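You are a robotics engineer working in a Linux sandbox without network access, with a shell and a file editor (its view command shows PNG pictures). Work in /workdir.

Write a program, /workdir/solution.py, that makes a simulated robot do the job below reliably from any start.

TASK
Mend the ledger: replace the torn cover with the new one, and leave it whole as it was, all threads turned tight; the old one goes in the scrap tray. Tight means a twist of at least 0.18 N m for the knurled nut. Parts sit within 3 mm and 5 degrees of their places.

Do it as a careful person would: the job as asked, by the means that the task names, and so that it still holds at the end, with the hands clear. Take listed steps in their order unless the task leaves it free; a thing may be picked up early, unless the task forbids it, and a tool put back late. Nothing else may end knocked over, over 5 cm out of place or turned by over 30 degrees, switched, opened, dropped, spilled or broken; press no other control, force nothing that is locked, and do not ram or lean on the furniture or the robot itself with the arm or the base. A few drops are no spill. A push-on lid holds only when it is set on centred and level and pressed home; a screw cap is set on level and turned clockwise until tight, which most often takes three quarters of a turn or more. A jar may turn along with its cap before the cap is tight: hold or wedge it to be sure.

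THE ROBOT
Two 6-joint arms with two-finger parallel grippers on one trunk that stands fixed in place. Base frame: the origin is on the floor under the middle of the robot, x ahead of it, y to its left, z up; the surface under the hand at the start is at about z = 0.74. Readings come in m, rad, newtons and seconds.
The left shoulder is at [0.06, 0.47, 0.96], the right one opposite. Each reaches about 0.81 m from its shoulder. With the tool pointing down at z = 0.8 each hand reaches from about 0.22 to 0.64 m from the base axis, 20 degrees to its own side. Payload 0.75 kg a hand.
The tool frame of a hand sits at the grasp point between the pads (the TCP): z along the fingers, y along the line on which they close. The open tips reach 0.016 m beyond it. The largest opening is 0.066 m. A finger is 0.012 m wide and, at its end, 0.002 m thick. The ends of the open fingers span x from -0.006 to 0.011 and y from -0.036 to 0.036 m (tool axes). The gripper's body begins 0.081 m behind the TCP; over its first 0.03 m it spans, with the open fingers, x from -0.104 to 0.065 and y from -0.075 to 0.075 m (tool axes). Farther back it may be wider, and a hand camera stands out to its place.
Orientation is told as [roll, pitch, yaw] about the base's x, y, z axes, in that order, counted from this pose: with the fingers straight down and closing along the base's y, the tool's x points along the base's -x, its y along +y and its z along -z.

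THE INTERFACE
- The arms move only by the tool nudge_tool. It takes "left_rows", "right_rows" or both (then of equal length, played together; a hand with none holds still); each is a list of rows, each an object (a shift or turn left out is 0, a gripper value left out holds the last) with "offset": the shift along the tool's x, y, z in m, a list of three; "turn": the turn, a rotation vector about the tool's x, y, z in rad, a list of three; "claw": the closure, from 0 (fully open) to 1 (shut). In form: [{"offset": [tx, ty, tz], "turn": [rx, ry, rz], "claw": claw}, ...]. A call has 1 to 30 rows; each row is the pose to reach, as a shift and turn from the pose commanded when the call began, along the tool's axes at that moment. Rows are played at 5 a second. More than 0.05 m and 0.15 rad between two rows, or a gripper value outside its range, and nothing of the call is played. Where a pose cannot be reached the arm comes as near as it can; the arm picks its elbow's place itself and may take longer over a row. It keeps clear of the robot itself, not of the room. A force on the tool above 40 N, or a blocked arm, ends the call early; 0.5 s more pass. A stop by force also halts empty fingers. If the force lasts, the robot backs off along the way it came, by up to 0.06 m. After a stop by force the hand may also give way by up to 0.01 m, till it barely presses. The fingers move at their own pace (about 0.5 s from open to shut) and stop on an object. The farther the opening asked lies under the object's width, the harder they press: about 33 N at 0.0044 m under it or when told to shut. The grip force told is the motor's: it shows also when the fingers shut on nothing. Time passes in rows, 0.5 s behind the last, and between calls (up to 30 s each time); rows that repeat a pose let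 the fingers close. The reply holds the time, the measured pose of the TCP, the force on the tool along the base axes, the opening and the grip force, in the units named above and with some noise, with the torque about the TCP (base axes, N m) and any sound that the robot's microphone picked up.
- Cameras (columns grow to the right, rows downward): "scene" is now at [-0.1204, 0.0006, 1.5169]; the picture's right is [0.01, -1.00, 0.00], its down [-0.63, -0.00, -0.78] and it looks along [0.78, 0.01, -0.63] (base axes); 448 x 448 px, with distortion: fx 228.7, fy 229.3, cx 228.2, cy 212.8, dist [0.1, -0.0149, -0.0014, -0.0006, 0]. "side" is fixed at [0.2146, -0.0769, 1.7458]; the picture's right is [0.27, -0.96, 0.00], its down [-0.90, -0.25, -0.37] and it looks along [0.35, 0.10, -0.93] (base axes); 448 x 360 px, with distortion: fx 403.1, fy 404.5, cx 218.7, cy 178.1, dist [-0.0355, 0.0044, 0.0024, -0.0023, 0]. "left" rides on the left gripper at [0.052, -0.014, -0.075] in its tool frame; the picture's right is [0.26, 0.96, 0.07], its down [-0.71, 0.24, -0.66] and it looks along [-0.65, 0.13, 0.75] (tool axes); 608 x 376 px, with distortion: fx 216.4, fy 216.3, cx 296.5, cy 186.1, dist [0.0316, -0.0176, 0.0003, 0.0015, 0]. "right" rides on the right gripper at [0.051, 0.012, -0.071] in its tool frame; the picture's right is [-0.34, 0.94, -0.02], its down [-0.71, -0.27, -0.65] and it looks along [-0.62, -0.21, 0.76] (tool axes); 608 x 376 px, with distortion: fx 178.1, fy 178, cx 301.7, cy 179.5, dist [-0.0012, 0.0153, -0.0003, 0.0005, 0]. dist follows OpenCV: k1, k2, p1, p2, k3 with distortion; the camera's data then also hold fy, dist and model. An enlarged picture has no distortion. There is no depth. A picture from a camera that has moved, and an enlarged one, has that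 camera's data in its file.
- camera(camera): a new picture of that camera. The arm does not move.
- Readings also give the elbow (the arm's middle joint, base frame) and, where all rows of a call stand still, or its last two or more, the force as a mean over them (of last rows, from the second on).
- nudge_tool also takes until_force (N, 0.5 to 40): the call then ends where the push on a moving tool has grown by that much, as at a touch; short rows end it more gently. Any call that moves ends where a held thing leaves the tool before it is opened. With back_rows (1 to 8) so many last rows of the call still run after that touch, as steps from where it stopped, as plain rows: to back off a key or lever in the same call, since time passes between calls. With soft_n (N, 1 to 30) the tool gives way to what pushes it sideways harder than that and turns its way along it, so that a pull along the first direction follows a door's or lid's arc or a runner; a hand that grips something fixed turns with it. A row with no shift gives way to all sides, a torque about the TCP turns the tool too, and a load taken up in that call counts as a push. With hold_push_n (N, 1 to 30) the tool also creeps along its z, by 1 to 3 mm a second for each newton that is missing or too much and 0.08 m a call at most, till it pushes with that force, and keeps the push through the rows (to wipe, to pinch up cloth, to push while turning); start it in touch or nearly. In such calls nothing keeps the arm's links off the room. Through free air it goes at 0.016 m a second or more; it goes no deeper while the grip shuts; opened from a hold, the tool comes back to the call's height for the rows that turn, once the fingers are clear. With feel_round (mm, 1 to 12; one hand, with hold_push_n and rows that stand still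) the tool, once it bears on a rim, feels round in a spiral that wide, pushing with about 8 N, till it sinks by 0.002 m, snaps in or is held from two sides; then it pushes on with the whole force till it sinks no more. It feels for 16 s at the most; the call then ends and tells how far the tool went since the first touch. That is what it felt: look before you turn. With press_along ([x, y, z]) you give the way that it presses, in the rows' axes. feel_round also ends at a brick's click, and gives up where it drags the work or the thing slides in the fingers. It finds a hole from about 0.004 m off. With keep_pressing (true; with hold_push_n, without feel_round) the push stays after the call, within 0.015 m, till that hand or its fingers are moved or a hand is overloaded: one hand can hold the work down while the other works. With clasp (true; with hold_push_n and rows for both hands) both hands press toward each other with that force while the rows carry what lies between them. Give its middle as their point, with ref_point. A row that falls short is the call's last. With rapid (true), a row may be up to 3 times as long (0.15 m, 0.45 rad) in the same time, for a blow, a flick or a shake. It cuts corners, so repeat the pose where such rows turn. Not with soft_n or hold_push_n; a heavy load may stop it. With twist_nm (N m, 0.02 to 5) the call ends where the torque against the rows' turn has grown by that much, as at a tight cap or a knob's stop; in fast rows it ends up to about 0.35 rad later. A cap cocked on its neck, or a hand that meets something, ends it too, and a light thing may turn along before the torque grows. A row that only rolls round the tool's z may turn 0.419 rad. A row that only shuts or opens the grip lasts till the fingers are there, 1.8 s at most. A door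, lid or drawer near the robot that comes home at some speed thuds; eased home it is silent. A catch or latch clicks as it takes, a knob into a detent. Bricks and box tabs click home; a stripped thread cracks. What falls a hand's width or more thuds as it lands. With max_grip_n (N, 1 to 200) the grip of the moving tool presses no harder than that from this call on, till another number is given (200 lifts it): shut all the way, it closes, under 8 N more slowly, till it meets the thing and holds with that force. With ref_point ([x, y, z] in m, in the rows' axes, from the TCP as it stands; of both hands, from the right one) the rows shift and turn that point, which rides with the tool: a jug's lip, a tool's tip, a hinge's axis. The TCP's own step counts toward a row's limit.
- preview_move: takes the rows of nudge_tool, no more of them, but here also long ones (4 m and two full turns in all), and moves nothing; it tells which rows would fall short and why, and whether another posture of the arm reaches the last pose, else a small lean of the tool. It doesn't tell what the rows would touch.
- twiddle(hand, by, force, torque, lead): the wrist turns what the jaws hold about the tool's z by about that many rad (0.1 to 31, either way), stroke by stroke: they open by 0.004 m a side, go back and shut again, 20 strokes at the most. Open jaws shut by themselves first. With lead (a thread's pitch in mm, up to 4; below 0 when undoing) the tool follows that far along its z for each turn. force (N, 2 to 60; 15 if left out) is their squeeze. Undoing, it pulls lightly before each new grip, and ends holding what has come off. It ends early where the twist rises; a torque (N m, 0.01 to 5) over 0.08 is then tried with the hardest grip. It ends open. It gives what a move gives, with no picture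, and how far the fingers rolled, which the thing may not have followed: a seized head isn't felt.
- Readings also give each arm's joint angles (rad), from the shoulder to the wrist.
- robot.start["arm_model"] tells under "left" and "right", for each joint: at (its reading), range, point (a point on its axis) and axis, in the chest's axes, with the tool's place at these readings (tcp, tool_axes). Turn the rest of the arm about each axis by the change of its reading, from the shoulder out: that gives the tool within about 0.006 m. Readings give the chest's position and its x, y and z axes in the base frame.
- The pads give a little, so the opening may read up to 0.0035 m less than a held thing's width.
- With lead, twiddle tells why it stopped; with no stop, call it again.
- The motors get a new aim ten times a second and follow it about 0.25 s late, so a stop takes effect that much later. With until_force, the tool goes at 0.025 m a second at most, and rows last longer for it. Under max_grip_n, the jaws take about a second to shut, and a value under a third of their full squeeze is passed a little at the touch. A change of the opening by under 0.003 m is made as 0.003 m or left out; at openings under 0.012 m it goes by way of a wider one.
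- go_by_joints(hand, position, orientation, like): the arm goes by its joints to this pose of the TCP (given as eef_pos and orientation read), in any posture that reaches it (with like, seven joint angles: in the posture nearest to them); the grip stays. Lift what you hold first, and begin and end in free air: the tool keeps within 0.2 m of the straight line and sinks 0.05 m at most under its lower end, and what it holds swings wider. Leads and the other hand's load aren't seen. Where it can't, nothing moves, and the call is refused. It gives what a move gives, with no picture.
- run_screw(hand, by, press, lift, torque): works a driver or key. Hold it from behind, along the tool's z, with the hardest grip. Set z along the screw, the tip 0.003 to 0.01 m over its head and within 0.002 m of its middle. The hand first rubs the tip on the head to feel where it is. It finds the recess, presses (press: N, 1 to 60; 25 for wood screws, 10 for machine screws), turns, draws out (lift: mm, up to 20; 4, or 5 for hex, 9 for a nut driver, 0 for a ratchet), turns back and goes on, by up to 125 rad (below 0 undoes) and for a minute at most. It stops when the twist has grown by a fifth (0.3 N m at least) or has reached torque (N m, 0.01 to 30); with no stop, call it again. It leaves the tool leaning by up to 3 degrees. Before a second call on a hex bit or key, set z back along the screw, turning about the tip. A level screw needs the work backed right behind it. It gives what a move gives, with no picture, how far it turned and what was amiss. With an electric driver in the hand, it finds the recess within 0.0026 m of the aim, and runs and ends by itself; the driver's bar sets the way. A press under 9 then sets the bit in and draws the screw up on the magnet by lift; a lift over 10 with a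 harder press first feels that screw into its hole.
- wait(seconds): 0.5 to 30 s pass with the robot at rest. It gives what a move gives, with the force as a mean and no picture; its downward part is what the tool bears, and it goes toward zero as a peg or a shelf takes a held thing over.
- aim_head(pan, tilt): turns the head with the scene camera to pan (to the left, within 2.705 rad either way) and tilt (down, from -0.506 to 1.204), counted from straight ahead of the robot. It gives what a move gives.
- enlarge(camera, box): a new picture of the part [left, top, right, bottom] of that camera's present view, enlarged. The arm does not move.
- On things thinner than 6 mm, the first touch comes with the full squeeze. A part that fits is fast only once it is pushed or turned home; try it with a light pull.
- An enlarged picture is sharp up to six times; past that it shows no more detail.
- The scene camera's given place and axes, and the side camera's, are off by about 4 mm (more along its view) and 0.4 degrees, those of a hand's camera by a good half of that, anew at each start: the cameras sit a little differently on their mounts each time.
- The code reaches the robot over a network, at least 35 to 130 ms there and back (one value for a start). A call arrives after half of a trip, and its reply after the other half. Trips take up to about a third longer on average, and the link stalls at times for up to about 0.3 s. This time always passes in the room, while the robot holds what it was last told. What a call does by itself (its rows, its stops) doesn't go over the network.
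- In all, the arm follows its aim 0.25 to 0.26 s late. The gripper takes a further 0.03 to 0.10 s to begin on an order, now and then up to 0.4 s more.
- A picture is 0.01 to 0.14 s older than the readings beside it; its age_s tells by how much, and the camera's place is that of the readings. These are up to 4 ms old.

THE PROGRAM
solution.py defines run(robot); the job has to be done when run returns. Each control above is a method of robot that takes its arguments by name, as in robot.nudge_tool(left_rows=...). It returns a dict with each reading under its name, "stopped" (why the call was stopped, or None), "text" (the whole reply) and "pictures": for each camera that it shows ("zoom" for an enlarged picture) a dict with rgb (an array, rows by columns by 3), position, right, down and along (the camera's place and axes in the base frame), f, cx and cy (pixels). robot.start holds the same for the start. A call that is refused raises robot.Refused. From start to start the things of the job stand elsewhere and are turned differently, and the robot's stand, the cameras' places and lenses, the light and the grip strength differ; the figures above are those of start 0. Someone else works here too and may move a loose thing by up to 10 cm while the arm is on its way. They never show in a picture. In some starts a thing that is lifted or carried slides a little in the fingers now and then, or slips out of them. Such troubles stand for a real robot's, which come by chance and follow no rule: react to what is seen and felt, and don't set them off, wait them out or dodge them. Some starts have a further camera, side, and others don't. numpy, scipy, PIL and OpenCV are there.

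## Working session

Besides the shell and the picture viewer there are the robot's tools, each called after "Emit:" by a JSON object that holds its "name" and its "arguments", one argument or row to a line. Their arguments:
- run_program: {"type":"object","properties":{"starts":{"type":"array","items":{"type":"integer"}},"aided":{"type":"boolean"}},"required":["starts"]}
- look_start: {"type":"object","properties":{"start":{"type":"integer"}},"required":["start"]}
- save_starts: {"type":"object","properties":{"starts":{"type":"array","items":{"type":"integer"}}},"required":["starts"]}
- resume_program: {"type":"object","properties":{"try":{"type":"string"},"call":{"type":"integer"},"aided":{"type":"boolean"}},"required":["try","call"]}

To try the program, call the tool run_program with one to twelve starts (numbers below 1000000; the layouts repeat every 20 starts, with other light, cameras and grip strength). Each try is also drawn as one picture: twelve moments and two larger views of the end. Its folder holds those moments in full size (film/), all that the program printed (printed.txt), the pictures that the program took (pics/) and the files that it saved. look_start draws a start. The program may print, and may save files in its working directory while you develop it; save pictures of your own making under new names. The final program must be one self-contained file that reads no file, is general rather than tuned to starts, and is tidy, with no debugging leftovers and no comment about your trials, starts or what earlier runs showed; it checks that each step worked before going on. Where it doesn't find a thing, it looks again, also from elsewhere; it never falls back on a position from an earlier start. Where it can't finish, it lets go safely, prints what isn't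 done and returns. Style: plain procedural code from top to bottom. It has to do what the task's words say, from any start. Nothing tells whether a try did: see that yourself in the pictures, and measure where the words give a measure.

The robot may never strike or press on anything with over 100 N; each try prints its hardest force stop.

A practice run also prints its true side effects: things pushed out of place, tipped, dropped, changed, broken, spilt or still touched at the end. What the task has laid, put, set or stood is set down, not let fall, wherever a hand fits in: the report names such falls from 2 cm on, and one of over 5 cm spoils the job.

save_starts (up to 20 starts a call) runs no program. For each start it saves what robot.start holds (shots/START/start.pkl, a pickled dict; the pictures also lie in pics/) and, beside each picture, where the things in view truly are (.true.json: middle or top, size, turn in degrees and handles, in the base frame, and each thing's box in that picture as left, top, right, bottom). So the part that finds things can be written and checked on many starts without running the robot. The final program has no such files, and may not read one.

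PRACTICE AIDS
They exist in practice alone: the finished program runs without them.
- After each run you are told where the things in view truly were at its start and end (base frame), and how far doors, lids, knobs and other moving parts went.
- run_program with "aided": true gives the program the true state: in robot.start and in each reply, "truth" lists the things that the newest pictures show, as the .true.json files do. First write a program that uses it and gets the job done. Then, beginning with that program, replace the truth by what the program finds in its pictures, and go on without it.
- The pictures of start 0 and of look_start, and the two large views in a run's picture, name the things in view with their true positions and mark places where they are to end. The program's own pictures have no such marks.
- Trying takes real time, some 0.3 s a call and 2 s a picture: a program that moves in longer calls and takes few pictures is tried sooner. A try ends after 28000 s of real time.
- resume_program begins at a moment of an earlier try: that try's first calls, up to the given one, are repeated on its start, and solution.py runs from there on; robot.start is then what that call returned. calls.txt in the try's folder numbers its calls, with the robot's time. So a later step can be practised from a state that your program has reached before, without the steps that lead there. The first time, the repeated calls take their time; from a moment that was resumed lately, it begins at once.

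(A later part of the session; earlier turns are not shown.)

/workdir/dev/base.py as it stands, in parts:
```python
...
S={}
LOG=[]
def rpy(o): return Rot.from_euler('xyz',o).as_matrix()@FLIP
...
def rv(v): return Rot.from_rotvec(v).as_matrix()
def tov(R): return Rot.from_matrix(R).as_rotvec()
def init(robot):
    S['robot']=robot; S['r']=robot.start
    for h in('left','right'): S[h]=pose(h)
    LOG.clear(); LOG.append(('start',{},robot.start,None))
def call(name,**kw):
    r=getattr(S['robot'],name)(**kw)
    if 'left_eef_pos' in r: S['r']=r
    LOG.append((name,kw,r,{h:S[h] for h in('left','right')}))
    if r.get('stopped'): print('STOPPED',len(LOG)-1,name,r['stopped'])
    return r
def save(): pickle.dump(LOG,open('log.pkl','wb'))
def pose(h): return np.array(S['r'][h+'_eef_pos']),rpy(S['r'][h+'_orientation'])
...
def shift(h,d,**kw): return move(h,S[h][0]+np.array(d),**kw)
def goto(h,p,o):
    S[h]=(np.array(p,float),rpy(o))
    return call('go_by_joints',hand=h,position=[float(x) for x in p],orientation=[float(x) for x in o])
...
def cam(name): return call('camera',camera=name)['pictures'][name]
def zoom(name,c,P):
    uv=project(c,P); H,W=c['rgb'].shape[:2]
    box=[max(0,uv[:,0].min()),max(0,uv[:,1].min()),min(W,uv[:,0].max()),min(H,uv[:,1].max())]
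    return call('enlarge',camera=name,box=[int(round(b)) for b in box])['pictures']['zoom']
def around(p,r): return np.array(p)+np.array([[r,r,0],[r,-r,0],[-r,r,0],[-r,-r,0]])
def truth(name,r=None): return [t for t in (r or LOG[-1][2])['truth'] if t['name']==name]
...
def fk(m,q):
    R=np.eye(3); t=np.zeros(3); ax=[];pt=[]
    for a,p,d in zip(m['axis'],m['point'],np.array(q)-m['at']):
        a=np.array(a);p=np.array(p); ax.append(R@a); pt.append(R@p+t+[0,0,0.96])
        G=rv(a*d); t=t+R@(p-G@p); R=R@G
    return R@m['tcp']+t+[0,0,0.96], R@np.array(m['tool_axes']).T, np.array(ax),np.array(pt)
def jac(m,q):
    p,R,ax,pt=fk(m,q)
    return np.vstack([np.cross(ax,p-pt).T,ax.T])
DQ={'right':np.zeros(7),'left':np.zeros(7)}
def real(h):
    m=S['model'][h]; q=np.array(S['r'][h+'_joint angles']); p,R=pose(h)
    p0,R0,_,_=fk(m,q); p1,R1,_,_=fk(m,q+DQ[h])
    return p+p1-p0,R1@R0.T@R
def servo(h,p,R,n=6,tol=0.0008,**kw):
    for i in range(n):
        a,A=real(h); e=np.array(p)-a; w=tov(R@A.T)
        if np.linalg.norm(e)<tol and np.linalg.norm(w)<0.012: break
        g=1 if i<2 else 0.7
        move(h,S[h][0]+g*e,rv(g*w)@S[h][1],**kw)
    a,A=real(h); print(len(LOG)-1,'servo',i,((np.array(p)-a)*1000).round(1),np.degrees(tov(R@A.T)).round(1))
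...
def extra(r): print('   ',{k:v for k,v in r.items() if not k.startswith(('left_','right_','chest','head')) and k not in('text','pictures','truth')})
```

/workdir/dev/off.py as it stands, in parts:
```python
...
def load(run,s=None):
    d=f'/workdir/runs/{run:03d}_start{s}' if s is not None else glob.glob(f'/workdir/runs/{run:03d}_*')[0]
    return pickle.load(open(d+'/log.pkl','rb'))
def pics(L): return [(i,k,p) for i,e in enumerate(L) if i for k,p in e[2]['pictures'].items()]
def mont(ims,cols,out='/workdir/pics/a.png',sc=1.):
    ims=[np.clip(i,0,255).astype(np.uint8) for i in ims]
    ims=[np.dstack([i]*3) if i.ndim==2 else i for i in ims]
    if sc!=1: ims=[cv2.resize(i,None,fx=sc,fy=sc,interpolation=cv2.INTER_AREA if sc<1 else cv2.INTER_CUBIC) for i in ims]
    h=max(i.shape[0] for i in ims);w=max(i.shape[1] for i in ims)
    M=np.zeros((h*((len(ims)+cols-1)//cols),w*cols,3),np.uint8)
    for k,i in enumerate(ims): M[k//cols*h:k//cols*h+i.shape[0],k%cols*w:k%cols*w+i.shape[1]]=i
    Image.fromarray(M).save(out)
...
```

```bash
cd /workdir/dev && d=$(ls ../runs | tail -1) && cat ../runs/$d/printed.txt | tr -s ' ' && python3 -c "
from off import *
L=load(int('$d'[:3])); P=[p for p in pics(L) if p[1] in('right','zoom')]
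mont([p[2]['rgb'] for p in P[:3]+P[-3:]],3)"
```

```text
8 servo 5 [1. 0.3 2.4] [ 0.1 -0.2 0.2]
15 servo 5 [1. 1.4 1.5] [ 0.4 -0.1 -0.3]
 {'stopped': None, 't': 87.2, 'fingers rolled': -3.194, 'strokes': 5}
17 t 87.2 p [ 0.3866 -0.2033 0.7842] err [ -7.3 -7.3 -25.5] rot [ 3.22 4.83 -154.02] F [-0.7, -2.2, 0.2] M [0.17, -0.04, 0.07] w 0.0656 0.0
[ 0.3826 -0.2121 0.7805] [ 0.0241 -0.0217 -2.485 ]
 knurled nut [0.387, -0.204, 0.787] 33.0 0 [0.78, 0.795]
 knurled nut [0.512, -0.178, 0.786] 20.0 0 [0.779, 0.794]
 torn cover [0.435, -0.127, 0.77] -78.0 0 [0.762, 0.779]
 {'stopped': None, 't': 162.4, 'fingers rolled': -0.035, 'strokes': 3}
20 t 162.4 p [ 0.3885 -0.2001 0.7848] err [ -5.4 -4.1 -24.9] rot [ 3.42 3.51 -152.43] F [0.5, -2.0, 3.4] M [-0.03, 0.1, -0.14] w 0.0653 0.0
[ 0.3848 -0.209 0.7812] [ 0.0411 -0.0257 -2.4579]
 knurled nut [0.386, -0.203, 0.787] 33.0 0 [0.78, 0.795]
 knurled nut [0.511, -0.177, 0.786] 20.0 0 [0.779, 0.794]
 torn cover [0.434, -0.126, 0.77] -78.0 0 [0.762, 0.779]
 {'stopped': None, 't': 232.2, 'fingers rolled': -0.035, 'strokes': 3}
23 t 232.2 p [ 0.3872 -0.1957 0.7856] err [ -6.7 0.3 -24.1] rot [ 2.98 1.19 -150.62] F [3.7, 2.6, -0.3] M [0.01, 0.12, -0.18] w 0.066 0.0
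[ 0.3839 -0.2048 0.7821] [ 0.0669 -0.0429 -2.4273]
 knurled nut [0.385, -0.199, 0.787] 34.0 0 [0.78, 0.795]
 knurled nut [0.51, -0.172, 0.786] 20.0 0 [0.779, 0.794]
 torn cover [0.433, -0.122, 0.77] -77.0 0 [0.762, 0.779]
 {'stopped': None, 't': 293.4, 'fingers rolled': -0.017, 'strokes': 2}
26 t 293.4 p [ 0.3884 -0.1941 0.786 ] err [ -5.5 1.9 -23.7] rot [ 2.67 -0.26 -149.17] F [2.3, -0.1, 3.9] M [0.01, 0.16, -0.18] w 0.066 0.0
[ 0.3853 -0.2033 0.7827] [ 0.0824 -0.0548 -2.4032]
 knurled nut [0.384, -0.197, 0.787] 34.0 0 [0.78, 0.795]
 knurled nut [0.509, -0.17, 0.786] 20.0 0 [0.779, 0.794]
 torn cover [0.431, -0.119, 0.77] -78.0 0 [0.762, 0.779]
 {'stopped': None, 't': 365.1, 'fingers rolled': -0.035, 'strokes': 3}
29 t 365.1 p [ 0.3899 -0.1908 0.7864] err [ -4. 5.2 -23.3] rot [ 1.91 -1.74 -147.64] F [0.3, -1.2, 3.7] M [0.07, -0.09, -0.06] w 0.0656 0.1
[ 0.3871 -0.2001 0.7832] [ 0.0955 -0.0727 -2.3783]
 knurled nut [0.384, -0.195, 0.787] 34.0 0 [0.78, 0.795]
 knurled nut [0.508, -0.167, 0.786] 21.0 0 [0.779, 0.794]
 torn cover [0.431, -0.117, 0.77] -77.0 0 [0.762, 0.779]
STOPPED 32 twiddle the arm has no room for the strokes
 {'stopped': 'the arm has no room for the strokes', 't': 422.9, 'fingers rolled': -0.052, 'strokes': 3}
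32 t 422.9 p [ 0.386 -0.1855 0.7872] err [ -7.9 10.5 -22.5] rot [ -0.09 -4.59 -145.84] F [1.3, 0.7, 1.2] M [0.24, 0.06, -0.38] w 0.049 15.3
[ 0.3836 -0.195 0.7844] [ 0.1176 -0.1135 -2.3512]
 knurled nut [0.382, -0.192, 0.787] 34.0 0 [0.78, 0.795]
 knurled nut [0.507, -0.165, 0.786] 20.0 0 [0.779, 0.794]
 torn cover [0.43, -0.115, 0.77] -77.0 0 [0.762, 0.779]
35 t 424.6 p [ 0.3803 -0.1942 0.8081] err [ -5.7 -8.7 -19.1] rot [-2.04 1.4 -0.29] F [2.4, 1.7, -15.9] M [0.12, -0.25, -0.22] w 0.0377 29.6
 knurled nut [0.376, -0.203, 0.803] 51.0 6 [0.794, 0.813]
 knurled nut [0.487, -0.14, 0.802] 38.0 6 [0.793, 0.812]
 torn cover [0.4, -0.117, 0.78] -59.0 6 [0.762, 0.798]
```

View /workdir/pics/a.png

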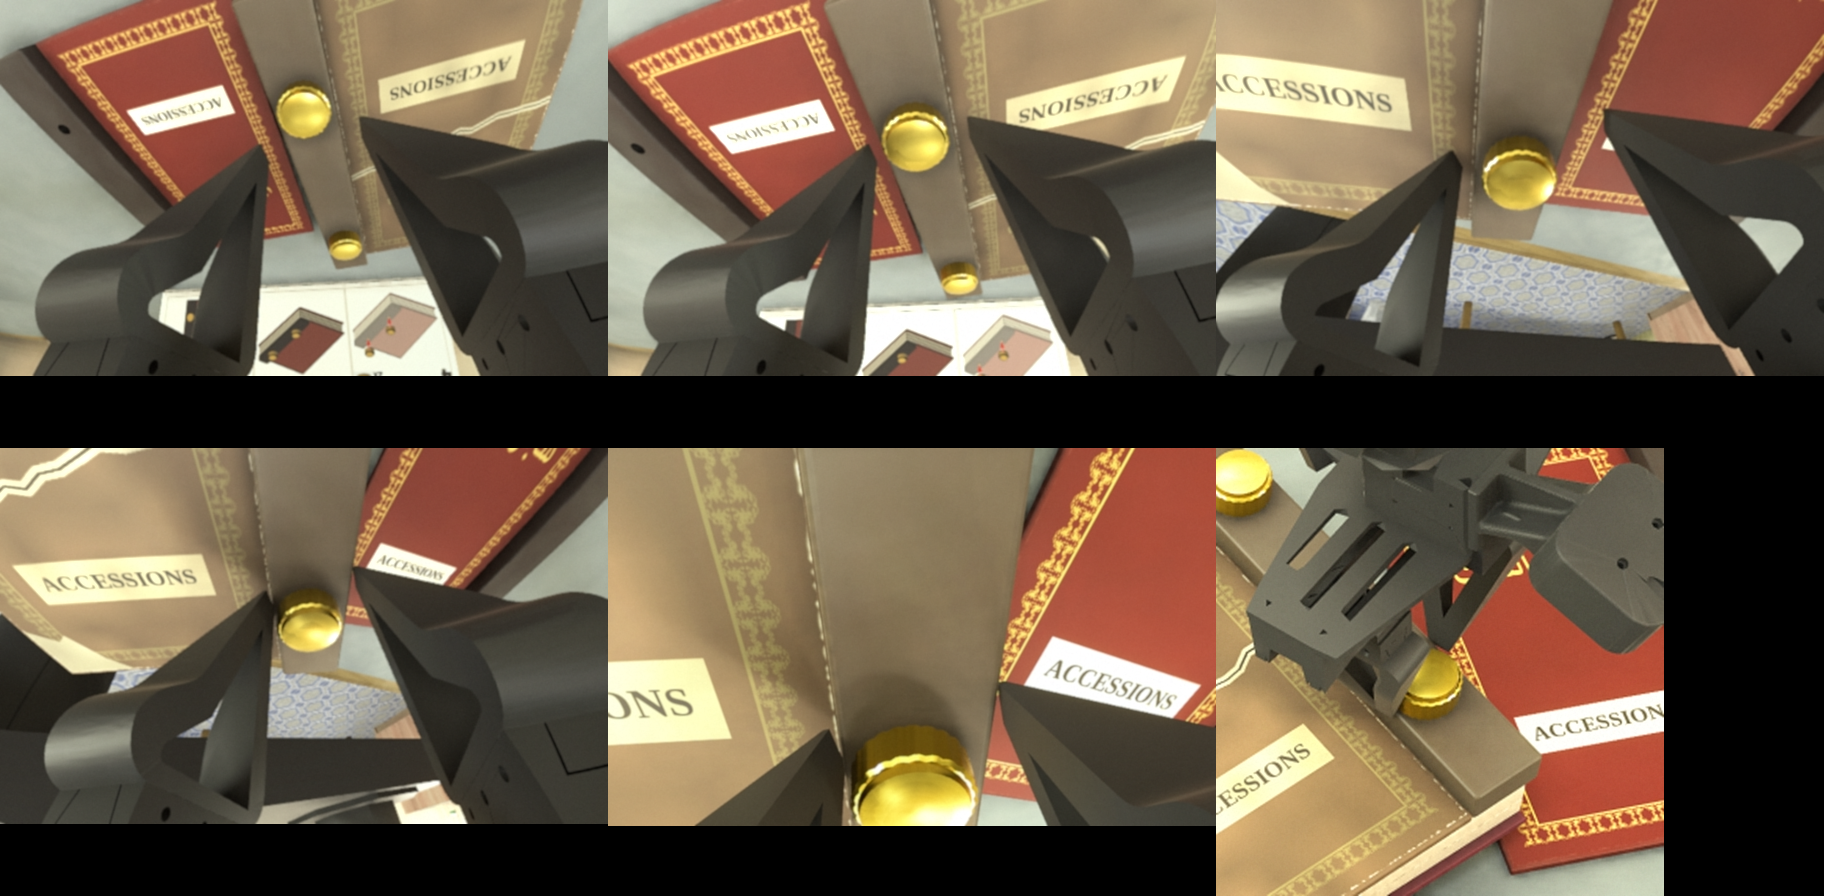

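```bash
cd /workdir && cat >> dev/base.py <<'EOF'
def roll(h,by,claw=None,end=None,step=0.4,dz=0,**kw):
    n=int(np.ceil(abs(by)/step)); rows=[]
    if claw is not None: rows+=[{'claw':claw}]
    rows+=[{'turn':[0,0,by*i/n]} for i in range(1,n+1)]
    if end is not None: rows+=[dict(rows[-1]),dict(rows[-1],claw=end)]
    S[h]=(S[h][0],S[h][1]@rv([0,0,by]))
    return call('nudge_tool',**{h+'_rows':rows},**kw)
def q6(h): return S['r'][h+'_joint angles'][6]
def rshow(h,tag=''):
    r=S['r']; print(len(LOG)-1,tag,'t',r['t'],(real(h)[0]*1000).round(1),np.degrees(real(h)[1][:2,2]).round(1),'q6',q6(h),'F',r[h+'_ft_force'],'M',r[h+'_moment'],'w',r[h+'_gripper_width'],r[h+'_grasp_force'])
EOF
cat > dev/e3.py <<'EOF'
def run(robot):
    init(robot); S['model']=robot.start['arm_model']
    DQ['right']=np.radians([-0.05,0.43,0,0.17,-1.54,1.77,-2.33])
    goto('left',[0.28,0.52,1.04],[0,0,0])
    h='right'; R=rpy([0,0,-2.2]); N=['knurled nut']
    goto(h,[0.387,-0.206,0.86],[0,0,-2.2])
    servo(h,[0.387,-0.206,0.83],R,claw=0.35)
    servo(h,[0.387,-0.206,0.800],R); cam(h); rshow(h)
    for k in range(12):
        r=roll(h,-5.7,claw=1,end=0.35,max_grip_n=200); rshow(h); cam('scene'); t=min(truth(N[0]),key=lambda t:t['centre'][0]); print('   ',t['centre'],t['yaw'],t['tilt']); cam(h)
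        if t['tilt']>3 or abs(t['centre'][0]-0.387)>0.01: break
        r=roll(h,5.7)
        if k%2: shift(h,[0,0,0.002])
    save()
EOF
cat dev/base.py dev/e3.py > solution.py
```

```text
(no output)
```

Emit:
{"name": "run_program", "arguments": {
  "starts": [7],
  "aided": true
}}

```text
start 7: the program ran to its end; ended at 120 s after 69 calls; force stops 0; side effects: none; picture: runs/007_start7/film.png
truly, at the start (base frame, m): back board middle [0.436, -0.129, 0.759], turned -78.0 degrees; page section middle [0.437, -0.131, 0.739], turned -78.0 degrees; page section middle [0.437, -0.131, 0.748], turned -78.0 degrees; page section middle [0.437, -0.131, 0.757], turned -78.0 degrees; new cover middle [0.456, -0.306, 0.738], turned -81.0 degrees; knurled nut middle [0.387, -0.206, 0.787], turned -146.0 degrees; knurled nut middle [0.512, -0.179, 0.786], turned 20.0 degrees; torn cover middle [0.436, -0.129, 0.77], turned -78.0 degrees; scrap tray top [0.489, 0.216, 0.734], turned -89.0 degrees; scrap tray middle [0.489, 0.216, 0.746], turned -89.0 degrees; guide card middle [0.414, 0.466, 0.786], turned -93.0 degrees
truly, at the end (base frame, m): back board middle [0.44, -0.127, 0.759], turned -78.0 degrees; page section middle [0.44, -0.128, 0.739], turned -78.0 degrees; page section middle [0.44, -0.128, 0.748], turned -78.0 degrees; new cover middle [0.456, -0.306, 0.738], turned -81.0 degrees; knurled nut middle [0.392, -0.204, 0.792], turned 136.0 degrees; knurled nut middle [0.516, -0.176, 0.786], turned 20.0 degrees; torn cover middle [0.44, -0.127, 0.77], turned -78.0 degrees; scrap tray top [0.489, 0.216, 0.734], turned -89.0 degrees; guide card middle [0.419, 0.542, 0.786], turned -93.0 degrees; guide card middle [0.416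, 0.504, 0.786], turned -93.0 degrees; guide card middle [0.414, 0.466, 0.786], turned -93.0 degrees; guide card middle [0.421, 0.579, 0.786], turned -93.0 degrees; guide card middle [0.423, 0.617, 0.786], turned -93.0 degrees; guide card middle [0.426, 0.655, 0.786], turned -93.0 degrees; guide stand middle [0.421, 0.579, 0.744], turned -93.0 degrees; leaflet middle [0.782, -0.236, 0.863], turned -91.0 degrees
8 servo 5 [ 1.3 -0.   1.3] [ 0.  -0.1 -0.2]
14 servo 5 [1.3 1.8 2. ] [ 0.3 -0.3  0.1]
15  t 14.4 [ 385.7 -207.8  798. ] [-0.3 -0.3] q6 2.918 F [-5.2, -2.9, 0.6] M [0.09, -0.17, -0.06] w 0.0428 0.1
16  t 19.1 [ 388.1 -208.3  798.7] [-0.2  0. ] q6 -2.775 F [-2.3, -2.3, 0.4] M [0.1, -0.11, -0.15] w 0.0425 0.0
    [0.388, -0.206, 0.788] 168.0 0
20  t 27.4 [ 388.4 -208.   799.3] [-0.2  0. ] q6 -2.777 F [-1.9, -1.5, 1.5] M [0.03, -0.06, -0.07] w 0.0425 0.2
    [0.39, -0.205, 0.789] 133.0 0
25  t 36.7 [ 388.4 -208.   799.9] [-0.1 -0.1] q6 -2.773 F [3.7, 1.3, -0.8] M [0.06, 0.01, -0.14] w 0.0432 0.0
    [0.393, -0.205, 0.79] 95.0 0
29  t 45.1 [ 388.  -208.   800.6] [-0.2 -0.1] q6 -2.77 F [0.5, 0.6, 0.1] M [0.0, 0.01, -0.1] w 0.0432 0.0
    [0.393, -0.205, 0.791] 60.0 0
34  t 54.2 [ 387.3 -208.8  801.1] [-0.5 -0.3] q6 -2.775 F [1.1, 1.1, -0.8] M [-0.13, 0.09, -0.06] w 0.0435 0.0
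    [0.393, -0.205, 0.792] 26.0 0
38  t 62.5 [ 387.2 -208.8  801.7] [-0.4 -0.2] q6 -2.775 F [1.4, 0.3, 0.0] M [-0.09, 0.06, -0.07] w 0.0428 0.0
    [0.393, -0.205, 0.792] -9.0 0
43  t 71.8 [ 386.6 -208.5  801.5] [-0.6 -0.4] q6 -2.772 F [0.1, 0.8, -2.7] M [0.1, -0.04, -0.17] w 0.0428 0.1
    [0.392, -0.205, 0.792] -45.0 0
47  t 80.1 [ 387.4 -209.4  801.7] [-0.4 -0.6] q6 -2.766 F [2.1, 1.7, -1.1] M [0.0, 0.09, -0.14] w 0.0432 0.1
    [0.392, -0.205, 0.792] -83.0 0
52  t 89.3 [ 386.2 -208.3  802.1] [-0.6 -0.5] q6 -2.773 F [2.4, 0.6, -2.6] M [0.03, -0.14, -0.12] w 0.0432 0.0
    [0.393, -0.204, 0.792] -117.0 0
56  t 97.7 [ 386.3 -208.5  802.4] [-0.7 -0.5] q6 -2.779 F [4.9, 5.6, -3.4] M [-0.12, 0.04, -0.11] w 0.0425 0.0
    [0.393, -0.204, 0.792] -152.0 0
61  t 106.8 [ 385.3 -207.9  803.4] [-0.8 -0.6] q6 -2.772 F [2.6, 3.8, -4.4] M [0.1, -0.08, -0.17] w 0.0428 0.0
    [0.392, -0.204, 0.792] 173.0 0
65  t 115.1 [ 385.4 -207.3  803.9] [-0.7 -0.5] q6 -2.77 F [1.9, 1.6, -3.0] M [-0.02, 0.05, -0.11] w 0.0428 0.1
    [0.392, -0.204, 0.792] 136.0 0
```

```bash
cd /workdir/dev && d=$(ls ../runs | tail -1) && cat ../runs/$d/printed.txt | tr -s ' ' && python3 -c "
from off import *
L=load(int('$d'[:3])); P=[p for p in pics(L) if p[1] in('right','zoom')]
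mont([p[2]['rgb'][40:240,200:420] for p in P],7)"
```

```text
8 servo 5 [ 1.3 -0. 1.3] [ 0. -0.1 -0.2]
14 servo 5 [1.3 1.8 2. ] [ 0.3 -0.3 0.1]
15 t 14.4 [ 385.7 -207.8 798. ] [-0.3 -0.3] q6 2.918 F [-5.2, -2.9, 0.6] M [0.09, -0.17, -0.06] w 0.0428 0.1
16 t 19.1 [ 388.1 -208.3 798.7] [-0.2 0. ] q6 -2.775 F [-2.3, -2.3, 0.4] M [0.1, -0.11, -0.15] w 0.0425 0.0
 [0.388, -0.206, 0.788] 168.0 0
20 t 27.4 [ 388.4 -208. 799.3] [-0.2 0. ] q6 -2.777 F [-1.9, -1.5, 1.5] M [0.03, -0.06, -0.07] w 0.0425 0.2
 [0.39, -0.205, 0.789] 133.0 0
25 t 36.7 [ 388.4 -208. 799.9] [-0.1 -0.1] q6 -2.773 F [3.7, 1.3, -0.8] M [0.06, 0.01, -0.14] w 0.0432 0.0
 [0.393, -0.205, 0.79] 95.0 0
29 t 45.1 [ 388. -208. 800.6] [-0.2 -0.1] q6 -2.77 F [0.5, 0.6, 0.1] M [0.0, 0.01, -0.1] w 0.0432 0.0
 [0.393, -0.205, 0.791] 60.0 0
34 t 54.2 [ 387.3 -208.8 801.1] [-0.5 -0.3] q6 -2.775 F [1.1, 1.1, -0.8] M [-0.13, 0.09, -0.06] w 0.0435 0.0
 [0.393, -0.205, 0.792] 26.0 0
38 t 62.5 [ 387.2 -208.8 801.7] [-0.4 -0.2] q6 -2.775 F [1.4, 0.3, 0.0] M [-0.09, 0.06, -0.07] w 0.0428 0.0
 [0.393, -0.205, 0.792] -9.0 0
43 t 71.8 [ 386.6 -208.5 801.5] [-0.6 -0.4] q6 -2.772 F [0.1, 0.8, -2.7] M [0.1, -0.04, -0.17] w 0.0428 0.1
 [0.392, -0.205, 0.792] -45.0 0
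47 t 80.1 [ 387.4 -209.4 801.7] [-0.4 -0.6] q6 -2.766 F [2.1, 1.7, -1.1] M [0.0, 0.09, -0.14] w 0.0432 0.1
 [0.392, -0.205, 0.792] -83.0 0
52 t 89.3 [ 386.2 -208.3 802.1] [-0.6 -0.5] q6 -2.773 F [2.4, 0.6, -2.6] M [0.03, -0.14, -0.12] w 0.0432 0.0
 [0.393, -0.204, 0.792] -117.0 0
56 t 97.7 [ 386.3 -208.5 802.4] [-0.7 -0.5] q6 -2.779 F [4.9, 5.6, -3.4] M [-0.12, 0.04, -0.11] w 0.0425 0.0
 [0.393, -0.204, 0.792] -152.0 0
61 t 106.8 [ 385.3 -207.9 803.4] [-0.8 -0.6] q6 -2.772 F [2.6, 3.8, -4.4] M [0.1, -0.08, -0.17] w 0.0428 0.0
 [0.392, -0.204, 0.792] 173.0 0
65 t 115.1 [ 385.4 -207.3 803.9] [-0.7 -0.5] q6 -2.77 F [1.9, 1.6, -3.0] M [-0.02, 0.05, -0.11] w 0.0428 0.1
 [0.392, -0.204, 0.792] 136.0 0
```

View /workdir/pics/a.png

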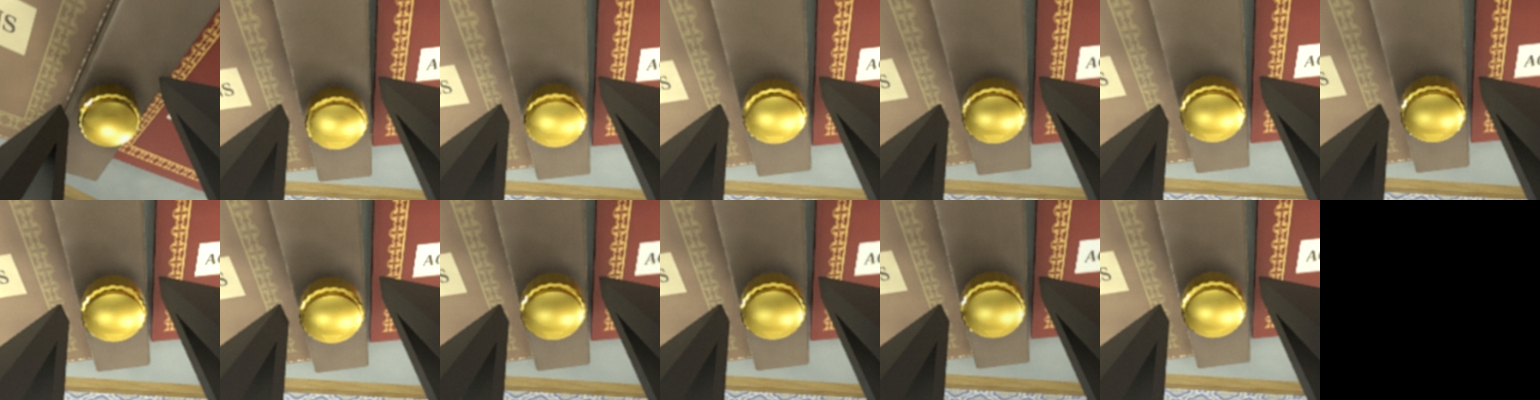

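```bash
cd /workdir && tail -4 runs/007_start7/calls.txt && cat > dev/mk.py <<'EOF'
# usage: mk.py exp.py [run start logindex]  -> solution.py with embedded resume state
import sys; sys.path.insert(0,'/workdir/dev')
from off import *
src=open('/workdir/dev/base.py').read()
if len(sys.argv)>2:
    L=load(int(sys.argv[2]),int(sys.argv[3])); e=L[int(sys.argv[4])]
    m=pickle.load(open(f'/workdir/shots/{sys.argv[3]}/start.pkl','rb'))['arm_model']
    src+=f"\ndef resume(robot):\n    init(robot); S['model']={m!r}\n"
    for h in('left','right'): src+=f"    S['{h}']=(np.array({e[3][h][0].tolist()}),np.array({e[3][h][1].tolist()}))\n"
    print(e[0],e[2].get('t'))
open('/workdir/solution.py','w').write(src+open('/workdir/dev/'+sys.argv[1]).read())
EOF
cat > dev/e4.py <<'EOF'
def nut():
    cam('scene'); t=min(truth('knurled nut'),key=lambda t:t['centre'][0]); print('   ',t['centre'],t['yaw'],t['tilt'],[(t['centre'],t['yaw']) for t in truth('torn cover')])
def run(robot):
    import os; print(os.getcwd(),os.path.exists('/workdir/dev/base.py'),list(robot.start)[-4:])
    resume(robot); h='right'
    DQ['right']=np.radians([-0.05,0.43,0,0.17,-1.54,1.77,-2.33])
    roll(h,-2.4); shift(h,[0,0,0],claw=1); rshow(h); p0,R0=real(h); cam(h)
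    for i in range(5): shift(h,[0,0,0.004]); rshow(h)
    nut(); cam(h)
    shift(h,[0,0,0.025]); rshow(h); c=cam(h); zoom(h,c,around(pose(h)[0]-[0,0,0.05],0.03))
    shift(h,[0,-0.05,0.0]); c=cam(h); zoom(h,c,around(pose(h)[0]+[0,0.05,-0.06],0.03))
    c=cam('scene'); zoom('scene',c,around([0.387,-0.206,0.79],0.08))
    shift(h,[0,0.05,0.0])
    servo(h,p0+[0.002,0,0.010],R0,n=10,tol=0.0006)
    for i in range(9): shift(h,[0,0,-0.002]); rshow(h)
    nut(); cam(h)
    shift(h,[0,0,0],claw=0.35); nut(); rshow(h)
    roll(h,-3.3)
    for k in range(8):
        r=roll(h,5.7,claw=1,twist_nm=0.3,step=0.3); rshow(h); extra(r); nut()
        if r['stopped']: break
        roll(h,-5.7,claw=0.35)
    shift(h,[0,0,0],hold=3); rshow(h)
    for k in range(8):
        r=roll(h,0.02); rshow(h); extra(r)
    nut()
    save()
EOF
python3 dev/mk.py e4.py 7 7 69
```

```text
66 115.2 s camera
67 115.2 s camera
68 118.8 s nudge_tool
69 119.6 s nudge_tool
nudge_tool 119.6
```

Emit:
{"name": "resume_program", "arguments": {
  "try": "007_start7",
  "call": 69,
  "aided": true
}}

```text
start 7: the program ran to its end; ended at 231 s after 77 calls; force stops 0; side effects: none; picture: runs/008_start7/film.png
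truly, at the start (base frame, m): back board middle [0.436, -0.129, 0.759], turned -78.0 degrees; page section middle [0.437, -0.131, 0.739], turned -78.0 degrees; page section middle [0.437, -0.131, 0.748], turned -78.0 degrees; page section middle [0.437, -0.131, 0.757], turned -78.0 degrees; new cover middle [0.456, -0.306, 0.738], turned -81.0 degrees; knurled nut middle [0.387, -0.206, 0.787], turned -146.0 degrees; knurled nut middle [0.512, -0.179, 0.786], turned 20.0 degrees; torn cover middle [0.436, -0.129, 0.77], turned -78.0 degrees; scrap tray top [0.489, 0.216, 0.734], turned -89.0 degrees; scrap tray middle [0.489, 0.216, 0.746], turned -89.0 degrees; guide card middle [0.414, 0.466, 0.786], turned -93.0 degrees
truly, at the end (base frame, m): back board middle [0.455, -0.116, 0.759], turned -76.0 degrees; page section middle [0.456, -0.117, 0.739], turned -77.0 degrees; page section middle [0.456, -0.117, 0.748], turned -77.0 degrees; page section middle [0.456, -0.118, 0.757], turned -76.0 degrees; new cover middle [0.456, -0.306, 0.738], turned -81.0 degrees; knurled nut middle [0.382, -0.233, 0.742], turned -145.0 degrees; knurled nut middle [0.533, -0.164, 0.786], turned 22.0 degrees; torn cover middle [0.455, -0.116, 0.77], turned -77.0 degrees; scrap tray top [0.489, 0.216, 0.734], turned -89.0 degrees; guide card middle [0.419, 0.542, 0.786], turned -93.0 degrees; guide card middle [0.416, 0.504, 0.786], turned -93.0 degrees; guide card middle [0.414, 0.466, 0.786], turned -93.0 degrees; guide card middle [0.421, 0.579, 0.786], turned -93.0 degrees; guide card middle [0.423, 0.617, 0.786], turned -93.0 degrees; guide card middle [0.426, 0.655, 0.786], turned -93.0 degrees; guide stand middle [0.421, 0.579, 0.744], turned -93.0 degrees
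    [0.382, -0.233, 0.742] -145.0 167 [([0.455, -0.116, 0.77], -77.0)]
62  t 210.3 [ 390.4 -205.   802.1] [-0.  -0.1] q6 2.908 F [-3.3, -2.5, 0.9] M [0.09, -0.09, 0.08] w 0.0 20.3
    {'stopped': None, 't': 210.3, "right joints allow a turn about the tool's z of": [0.0, -5.934]}
    [0.382, -0.233, 0.742] -145.0 167 [([0.455, -0.116, 0.77], -77.0)]
65  t 219.2 [ 391.4 -204.7  802.1] [ 0.2 -0. ] q6 2.911 F [3.9, 2.0, 0.5] M [-0.05, 0.11, 0.08] w 0.0 23.7
    {'stopped': None, 't': 219.2, "right joints allow a turn about the tool's z of": [0.0, -5.934]}
    [0.382, -0.233, 0.742] -145.0 167 [([0.455, -0.116, 0.77], -77.0)]
68  t 224.6 [ 391.2 -204.5  802.1] [0.2 0.1] q6 -2.779 F [0.1, 1.8, 0.9] M [-0.12, 0.01, -0.04] w 0.0425 0.0
69  t 225.4 [ 390.7 -205.3  801.9] [-0.  -0.1] q6 -2.768 F [-1.6, -2.0, 0.6] M [0.09, -0.07, 0.09] w 0.0425 0.0
    {'stopped': None, 't': 225.4, "right joints allow a turn about the tool's z of": [5.76, -0.175]}
70  t 226.2 [ 391.2 -206.   802.2] [ 0.1 -0.3] q6 -2.738 F [-0.3, -1.6, 0.4] M [0.04, 0.08, 0.05] w 0.0425 0.1
    {'stopped': None, 't': 226.2, "right joints allow a turn about the tool's z of": [5.76, -0.175]}
71  t 227.1 [ 390.9 -205.7  802.2] [ 0.1 -0.3] q6 -2.719 F [-0.9, -0.8, 0.6] M [0.03, 0.04, 0.09] w 0.0425 0.2
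    {'stopped': None, 't': 227.1, "right joints allow a turn about the tool's z of": [5.76, -0.349]}
72  t 227.9 [ 390.7 -204.7  802.1] [-0.   0.1] q6 -2.712 F [0.7, 0.5, 0.4] M [0.02, -0.16, 0.15] w 0.0425 0.0
    {'stopped': None, 't': 227.9, "right joints allow a turn about the tool's z of": [5.76, -0.349]}
73  t 228.7 [ 391.7 -205.3  802.1] [ 0.3 -0.2] q6 -2.681 F [1.4, -0.4, 2.4] M [-0.05, 0.11, 0.09] w 0.0425 0.0
    {'stopped': None, 't': 228.7, "right joints allow a turn about the tool's z of": [5.76, -0.349]}
74  t 229.4 [ 391.4 -204.2  802.1] [0.3 0.1] q6 -2.667 F [0.5, 0.3, 2.8] M [-0.07, 0.07, 0.13] w 0.0425 0.0
    {'stopped': None, 't': 229.4, "right joints allow a turn about the tool's z of": [5.585, -0.349]}
75  t 230.2 [ 391.2 -204.4  802.1] [0.2 0. ] q6 -2.646 F [-1.3, -1.2, 1.1] M [0.1, -0.08, 0.08] w 0.0425 0.0
    {'stopped': None, 't': 230.2, "right joints allow a turn about the tool's z of": [5.585, -0.349]}
76  t 231.0 [ 390.5 -205.1  802.1] [0. 0.] q6 -2.625 F [-0.4, -1.7, 0.3] M [0.08, -0.05, 0.08] w 0.0425 0.0
    {'stopped': None, 't': 231.0, "right joints allow a turn about the tool's z of": [5.585, -0.349]}
    [0.382, -0.233, 0.742] -145.0 167 [([0.455, -0.116, 0.77], -77.0)]
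```

```bash
cd /workdir/dev && d=$(ls ../runs | tail -1) && head -n -14 ../runs/$d/printed.txt | tr -s ' ' && python3 -c "
from off import *
L=load(int('$d'[:3])); P=[p for p in pics(L) if p[1] in('right','zoom')]
mont([p[2]['rgb'] for p in P if p[2] is not P[2][2] and p[2] is not P[4][2]],3)"
```

```text
/workdir/runs/008_start7 True ['head pan, tilt', 'truth', 'pictures', 'arm_model']
2 t 122.5 [ 385.4 -207.7 805.6] [-0.7 -0.5] q6 0.52 F [4.8, 4.4, 0.4] M [-0.13, 0.05, -0.01] w 0.0265 31.1
4 t 123.3 [ 385. -207.7 807.8] [-0.7 -0.5] q6 0.52 F [5.4, 4.6, -6.0] M [0.04, -0.14, -0.04] w 0.0265 31.2
5 t 124.2 [ 384.1 -208.8 810.1] [-1.1 -0.8] q6 0.52 F [3.4, 2.3, -5.1] M [0.03, -0.13, -0.03] w 0.0265 30.8
6 t 125.0 [ 383.4 -209.1 813. ] [-1.1 -0.9] q6 0.52 F [0.1, 0.7, -6.6] M [0.03, -0.13, 0.01] w 0.0265 31.1
7 t 125.8 [ 383. -209.6 817.2] [-1.1 -0.9] q6 0.52 F [-0.5, 0.1, -6.9] M [0.02, -0.09, -0.02] w 0.0265 31.6
8 t 126.5 [ 382.7 -209.6 821.3] [-1.2 -0.9] q6 0.52 F [-1.0, 0.1, -6.3] M [0.04, -0.14, -0.04] w 0.0265 30.9
 [0.389, -0.206, 0.808] 137.0 1 [([0.44, -0.127, 0.77], -78.0)]
11 t 127.5 [ 384.7 -208.6 845.8] [-1.1 -0.9] q6 0.52 F [-1.2, 0.4, -6.2] M [0.06, -0.09, -0.04] w 0.0265 30.9
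29 servo 9 [-1.5 0.7 0.5] [-0.1 0.3 0.3]
30 t 139.0 [ 389.5 -207.9 814.6] [-0.3 -0.4] q6 0.522 F [-1.5, -1.0, -0.1] M [-0.02, 0.16, 0.05] w 0.0265 30.3
31 t 139.8 [ 390.3 -207.1 814.7] [ 0. -0.2] q6 0.522 F [-1.6, -2.9, 1.3] M [0.01, 0.12, 0.11] w 0.0265 30.6
32 t 140.6 [ 391.2 -206.2 813.7] [ 0.2 -0. ] q6 0.522 F [-3.3, -3.8, 2.0] M [-0.01, 0.14, 0.08] w 0.0265 31.3
33 t 141.4 [ 391.9 -205.7 813. ] [0.4 0.1] q6 0.522 F [-0.6, -0.8, 2.0] M [-0.06, 0.16, 0.08] w 0.0265 30.6
34 t 142.2 [ 392. -205.6 811.5] [0.4 0.1] q6 0.522 F [-0.3, -1.7, 4.0] M [-0.07, 0.14, 0.06] w 0.0265 30.8
35 t 142.9 [ 392.1 -205.1 809.8] [0.4 0.1] q6 0.522 F [-0.6, -1.7, 2.3] M [-0.07, 0.1, 0.07] w 0.0265 31.6
36 t 143.7 [ 392.1 -205. 809.4] [0.4 0.1] q6 0.522 F [-1.0, -2.5, 4.6] M [-0.07, 0.17, 0.06] w 0.0265 30.7
37 t 144.5 [ 393.4 -204.7 808.5] [0.7 0.3] q6 0.522 F [0.0, -0.1, 7.3] M [-0.14, 0.15, 0.05] w 0.0265 30.7
38 t 145.3 [ 394.2 -204.3 807.6] [0.9 0.4] q6 0.522 F [1.1, -0.4, 5.8] M [-0.08, 0.17, 0.04] w 0.0265 30.6
 [0.401, -0.2, 0.794] 138.0 13 [([0.44, -0.127, 0.77], -78.0)]
 [0.402, -0.199, 0.792] 136.0 28 [([0.44, -0.127, 0.77], -78.0)]
42 t 146.5 [ 392.2 -205.7 803.7] [ 0.3 -0. ] q6 0.522 F [-2.4, -2.5, 2.9] M [0.06, -0.07, 0.04] w 0.0425 0.1
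44 t 157.0 [ 384.8 -197.7 803.5] [-0.1 0.1] q6 2.911 F [-5.3, 0.3, 2.0] M [0.02, 0.02, 0.17] w 0.0269 30.7
 {'stopped': None, 't': 157.0, "right joints allow a turn about the tool's z of": [0.0, -5.934]}
 [0.393, -0.19, 0.793] 173.0 33 [([0.455, -0.116, 0.77], -77.0)]
47 t 165.9 [ 390.4 -205.4 802.2] [ 0.1 -0.3] q6 2.915 F [-1.2, -1.2, 1.5] M [-0.06, 0.11, 0.08] w 0.0 17.2
 {'stopped': None, 't': 165.9, "right joints allow a turn about the tool's z of": [0.0, -5.934]}
 [0.375, -0.209, 0.786] 159.0 0 [([0.455, -0.116, 0.77], -77.0)]
50 t 174.8 [ 391.4 -204.4 802.4] [ 0.2 -0. ] q6 2.911 F [2.5, 1.6, 0.3] M [-0.06, 0.08, 0.07] w 0.0 20.2
 {'stopped': None, 't': 174.8, "right joints allow a turn about the tool's z of": [0.0, -5.934]}
 [0.382, -0.233, 0.742] -145.0 167 [([0.455, -0.116, 0.77], -77.0)]
53 t 183.7 [ 391.1 -205.2 802.1] [ 0.2 -0.1] q6 2.909 F [-4.4, -4.6, 2.9] M [0.02, -0.13, 0.14] w 0.0 22.9
 {'stopped': None, 't': 183.7, "right joints allow a turn about the tool's z of": [0.0, -5.934]}
 [0.382, -0.233, 0.742] -145.0 167 [([0.455, -0.116, 0.77], -77.0)]
56 t 192.6 [ 391.5 -204.8 802.2] [ 0.2 -0. ] q6 2.911 F [-0.8, -0.5, 0.4] M [0.03, -0.11, 0.16] w 0.0 23.0
 {'stopped': None, 't': 192.6, "right joints allow a turn about the tool's z of": [0.0, -5.934]}
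 [0.382, -0.233, 0.742] -145.0 167 [([0.455, -0.116, 0.77], -77.0)]
59 t 201.4 [ 390.8 -204.9 802.2] [ 0.1 -0. ] q6 2.906 F [-2.3, -1.5, 1.2] M [-0.02, -0.06, 0.12] w 0.0 20.4
 {'stopped': None, 't': 201.4, "right joints allow a turn about the tool's z of": [0.0, -5.934]}
 [0.382, -0.233, 0.742] -145.0 167 [([0.455, -0.116, 0.77], -77.0)]
62 t 210.3 [ 390.4 -205. 802.1] [-0. -0.1] q6 2.908 F [-3.3, -2.5, 0.9] M [0.09, -0.09, 0.08] w 0.0 20.3
 {'stopped': None, 't': 210.3, "right joints allow a turn about the tool's z of": [0.0, -5.934]}
 [0.382, -0.233, 0.742] -145.0 167 [([0.455, -0.116, 0.77], -77.0)]
65 t 219.2 [ 391.4 -204.7 802.1] [ 0.2 -0. ] q6 2.911 F [3.9, 2.0, 0.5] M [-0.05, 0.11, 0.08] w 0.0 23.7
 {'stopped': None, 't': 219.2, "right joints allow a turn about the tool's z of": [0.0, -5.934]}
 [0.382, -0.233, 0.742] -145.0 167 [([0.455, -0.116, 0.77], -77.0)]
68 t 224.6 [ 391.2 -204.5 802.1] [0.2 0.1] q6 -2.779 F [0.1, 1.8, 0.9] M [-0.12, 0.01, -0.04] w 0.0425 0.0
69 t 225.4 [ 390.7 -205.3 801.9] [-0. -0.1] q6 -2.768 F [-1.6, -2.0, 0.6] M [0.09, -0.07, 0.09] w 0.0425 0.0
 {'stopped': None, 't': 225.4, "right joints allow a turn about the tool's z of": [5.76, -0.175]}
70 t 226.2 [ 391.2 -206. 802.2] [ 0.1 -0.3] q6 -2.738 F [-0.3, -1.6, 0.4] M [0.04, 0.08, 0.05] w 0.0425 0.1
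```

View /workdir/pics/a.png

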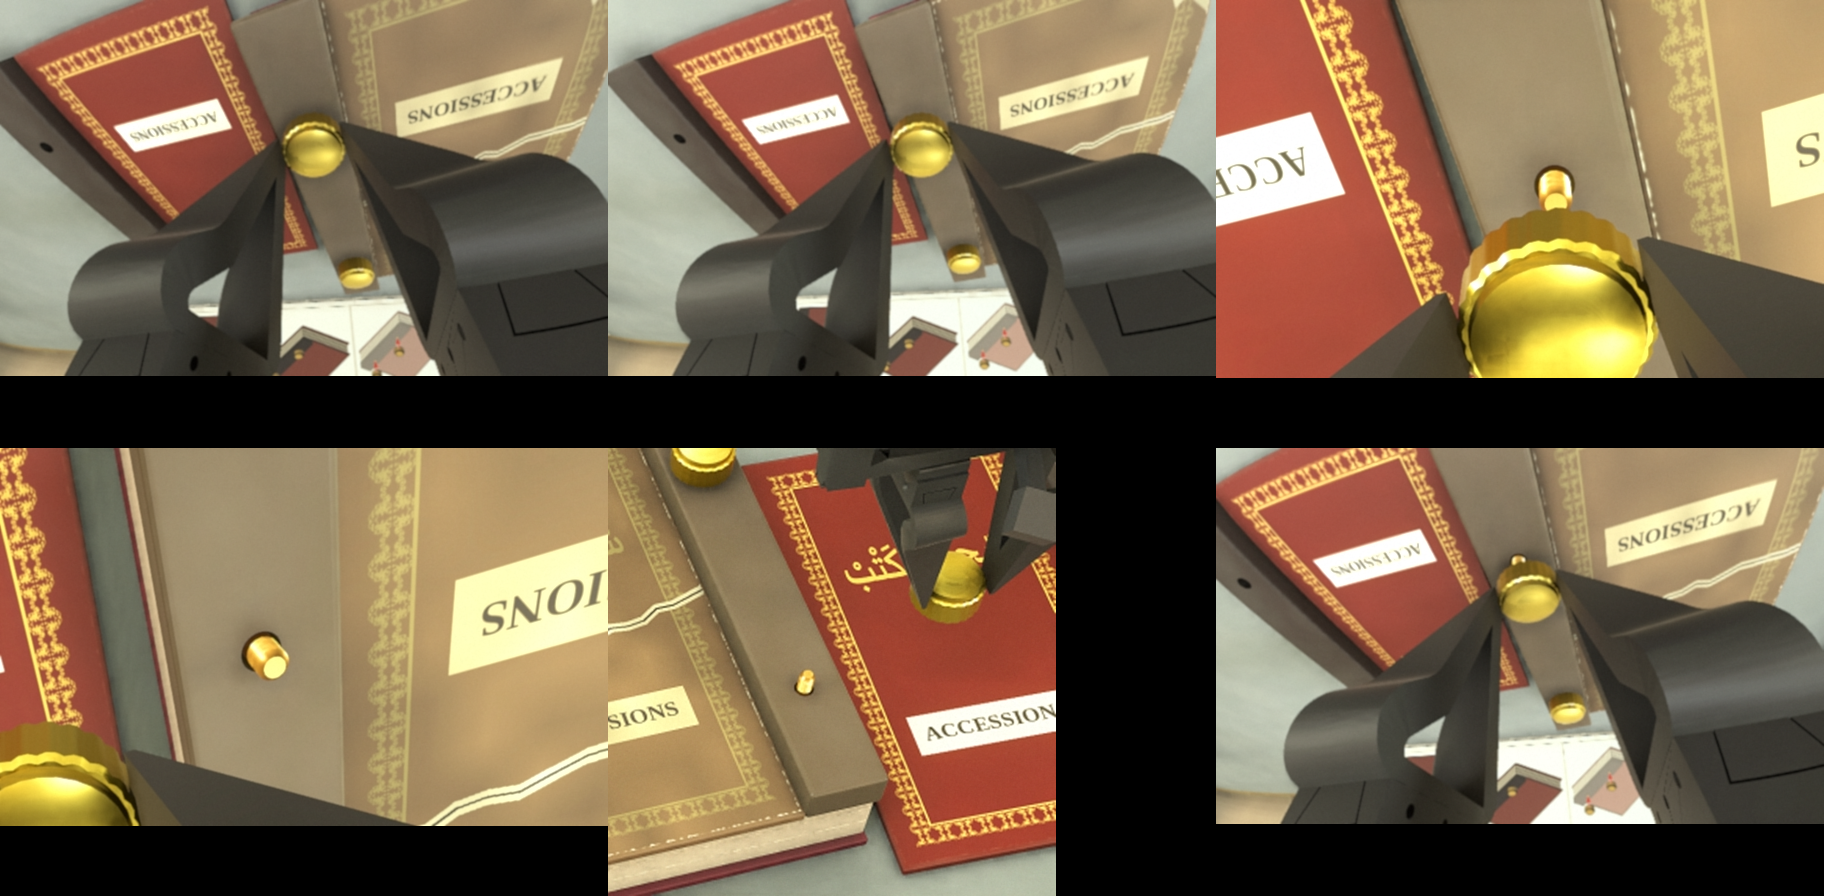

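```bash
cd /workdir/dev
cat >> base.py <<'EOF'
def ik(m,p,R,q):
    q=np.array(q,float)
    for i in range(6):
        a,A,_,_=fk(m,q); q+=np.linalg.lstsq(jac(m,q),np.r_[p-a,tov(R@A.T)],rcond=1e-6)[0]
    return q
EOF
cat > t.py <<'EOF'
from off import *
L=load(5); m=L[0][2]['arm_model']['right']
A=[];B=[]
for i,e in enumerate(L):
    if e[0]=='nudge_tool':
        r=e[2]; q=r['right_joint angles']
        A.append(ik(m,*e[3]['right'],q)); B.append(q)
A=np.array(A);B=np.array(B)
im=np.full((1080,1400,3),255,np.uint8)
for k,j in enumerate((0,1,3,4,5,6)):
    y0=180+360*(k%3); x0=10+700*(k//3); sc=8000 if k<3 else 4000
    for g in range(-20,21,5): cv2.line(im,(x0,y0+g*8),(x0+680,y0+g*8),(220,220,220))
    for Z,col in((A,(255,0,0)),(B,(0,0,255))):
        P=np.stack([x0+np.arange(len(Z))*8,y0-(Z[:,j]-A[0,j])*sc],1).astype(np.int32); cv2.polylines(im,[P],False,col,1)
        for p in P: cv2.circle(im,tuple(map(int,p)),2,col,-1)
    cv2.putText(im,f'j{j} grid {40000/sc} mrad',(x0,y0-150),0,0.6,(0,0,0))
mont([im],1)
EOF
python3 t.py
```

```text
(no output)
```

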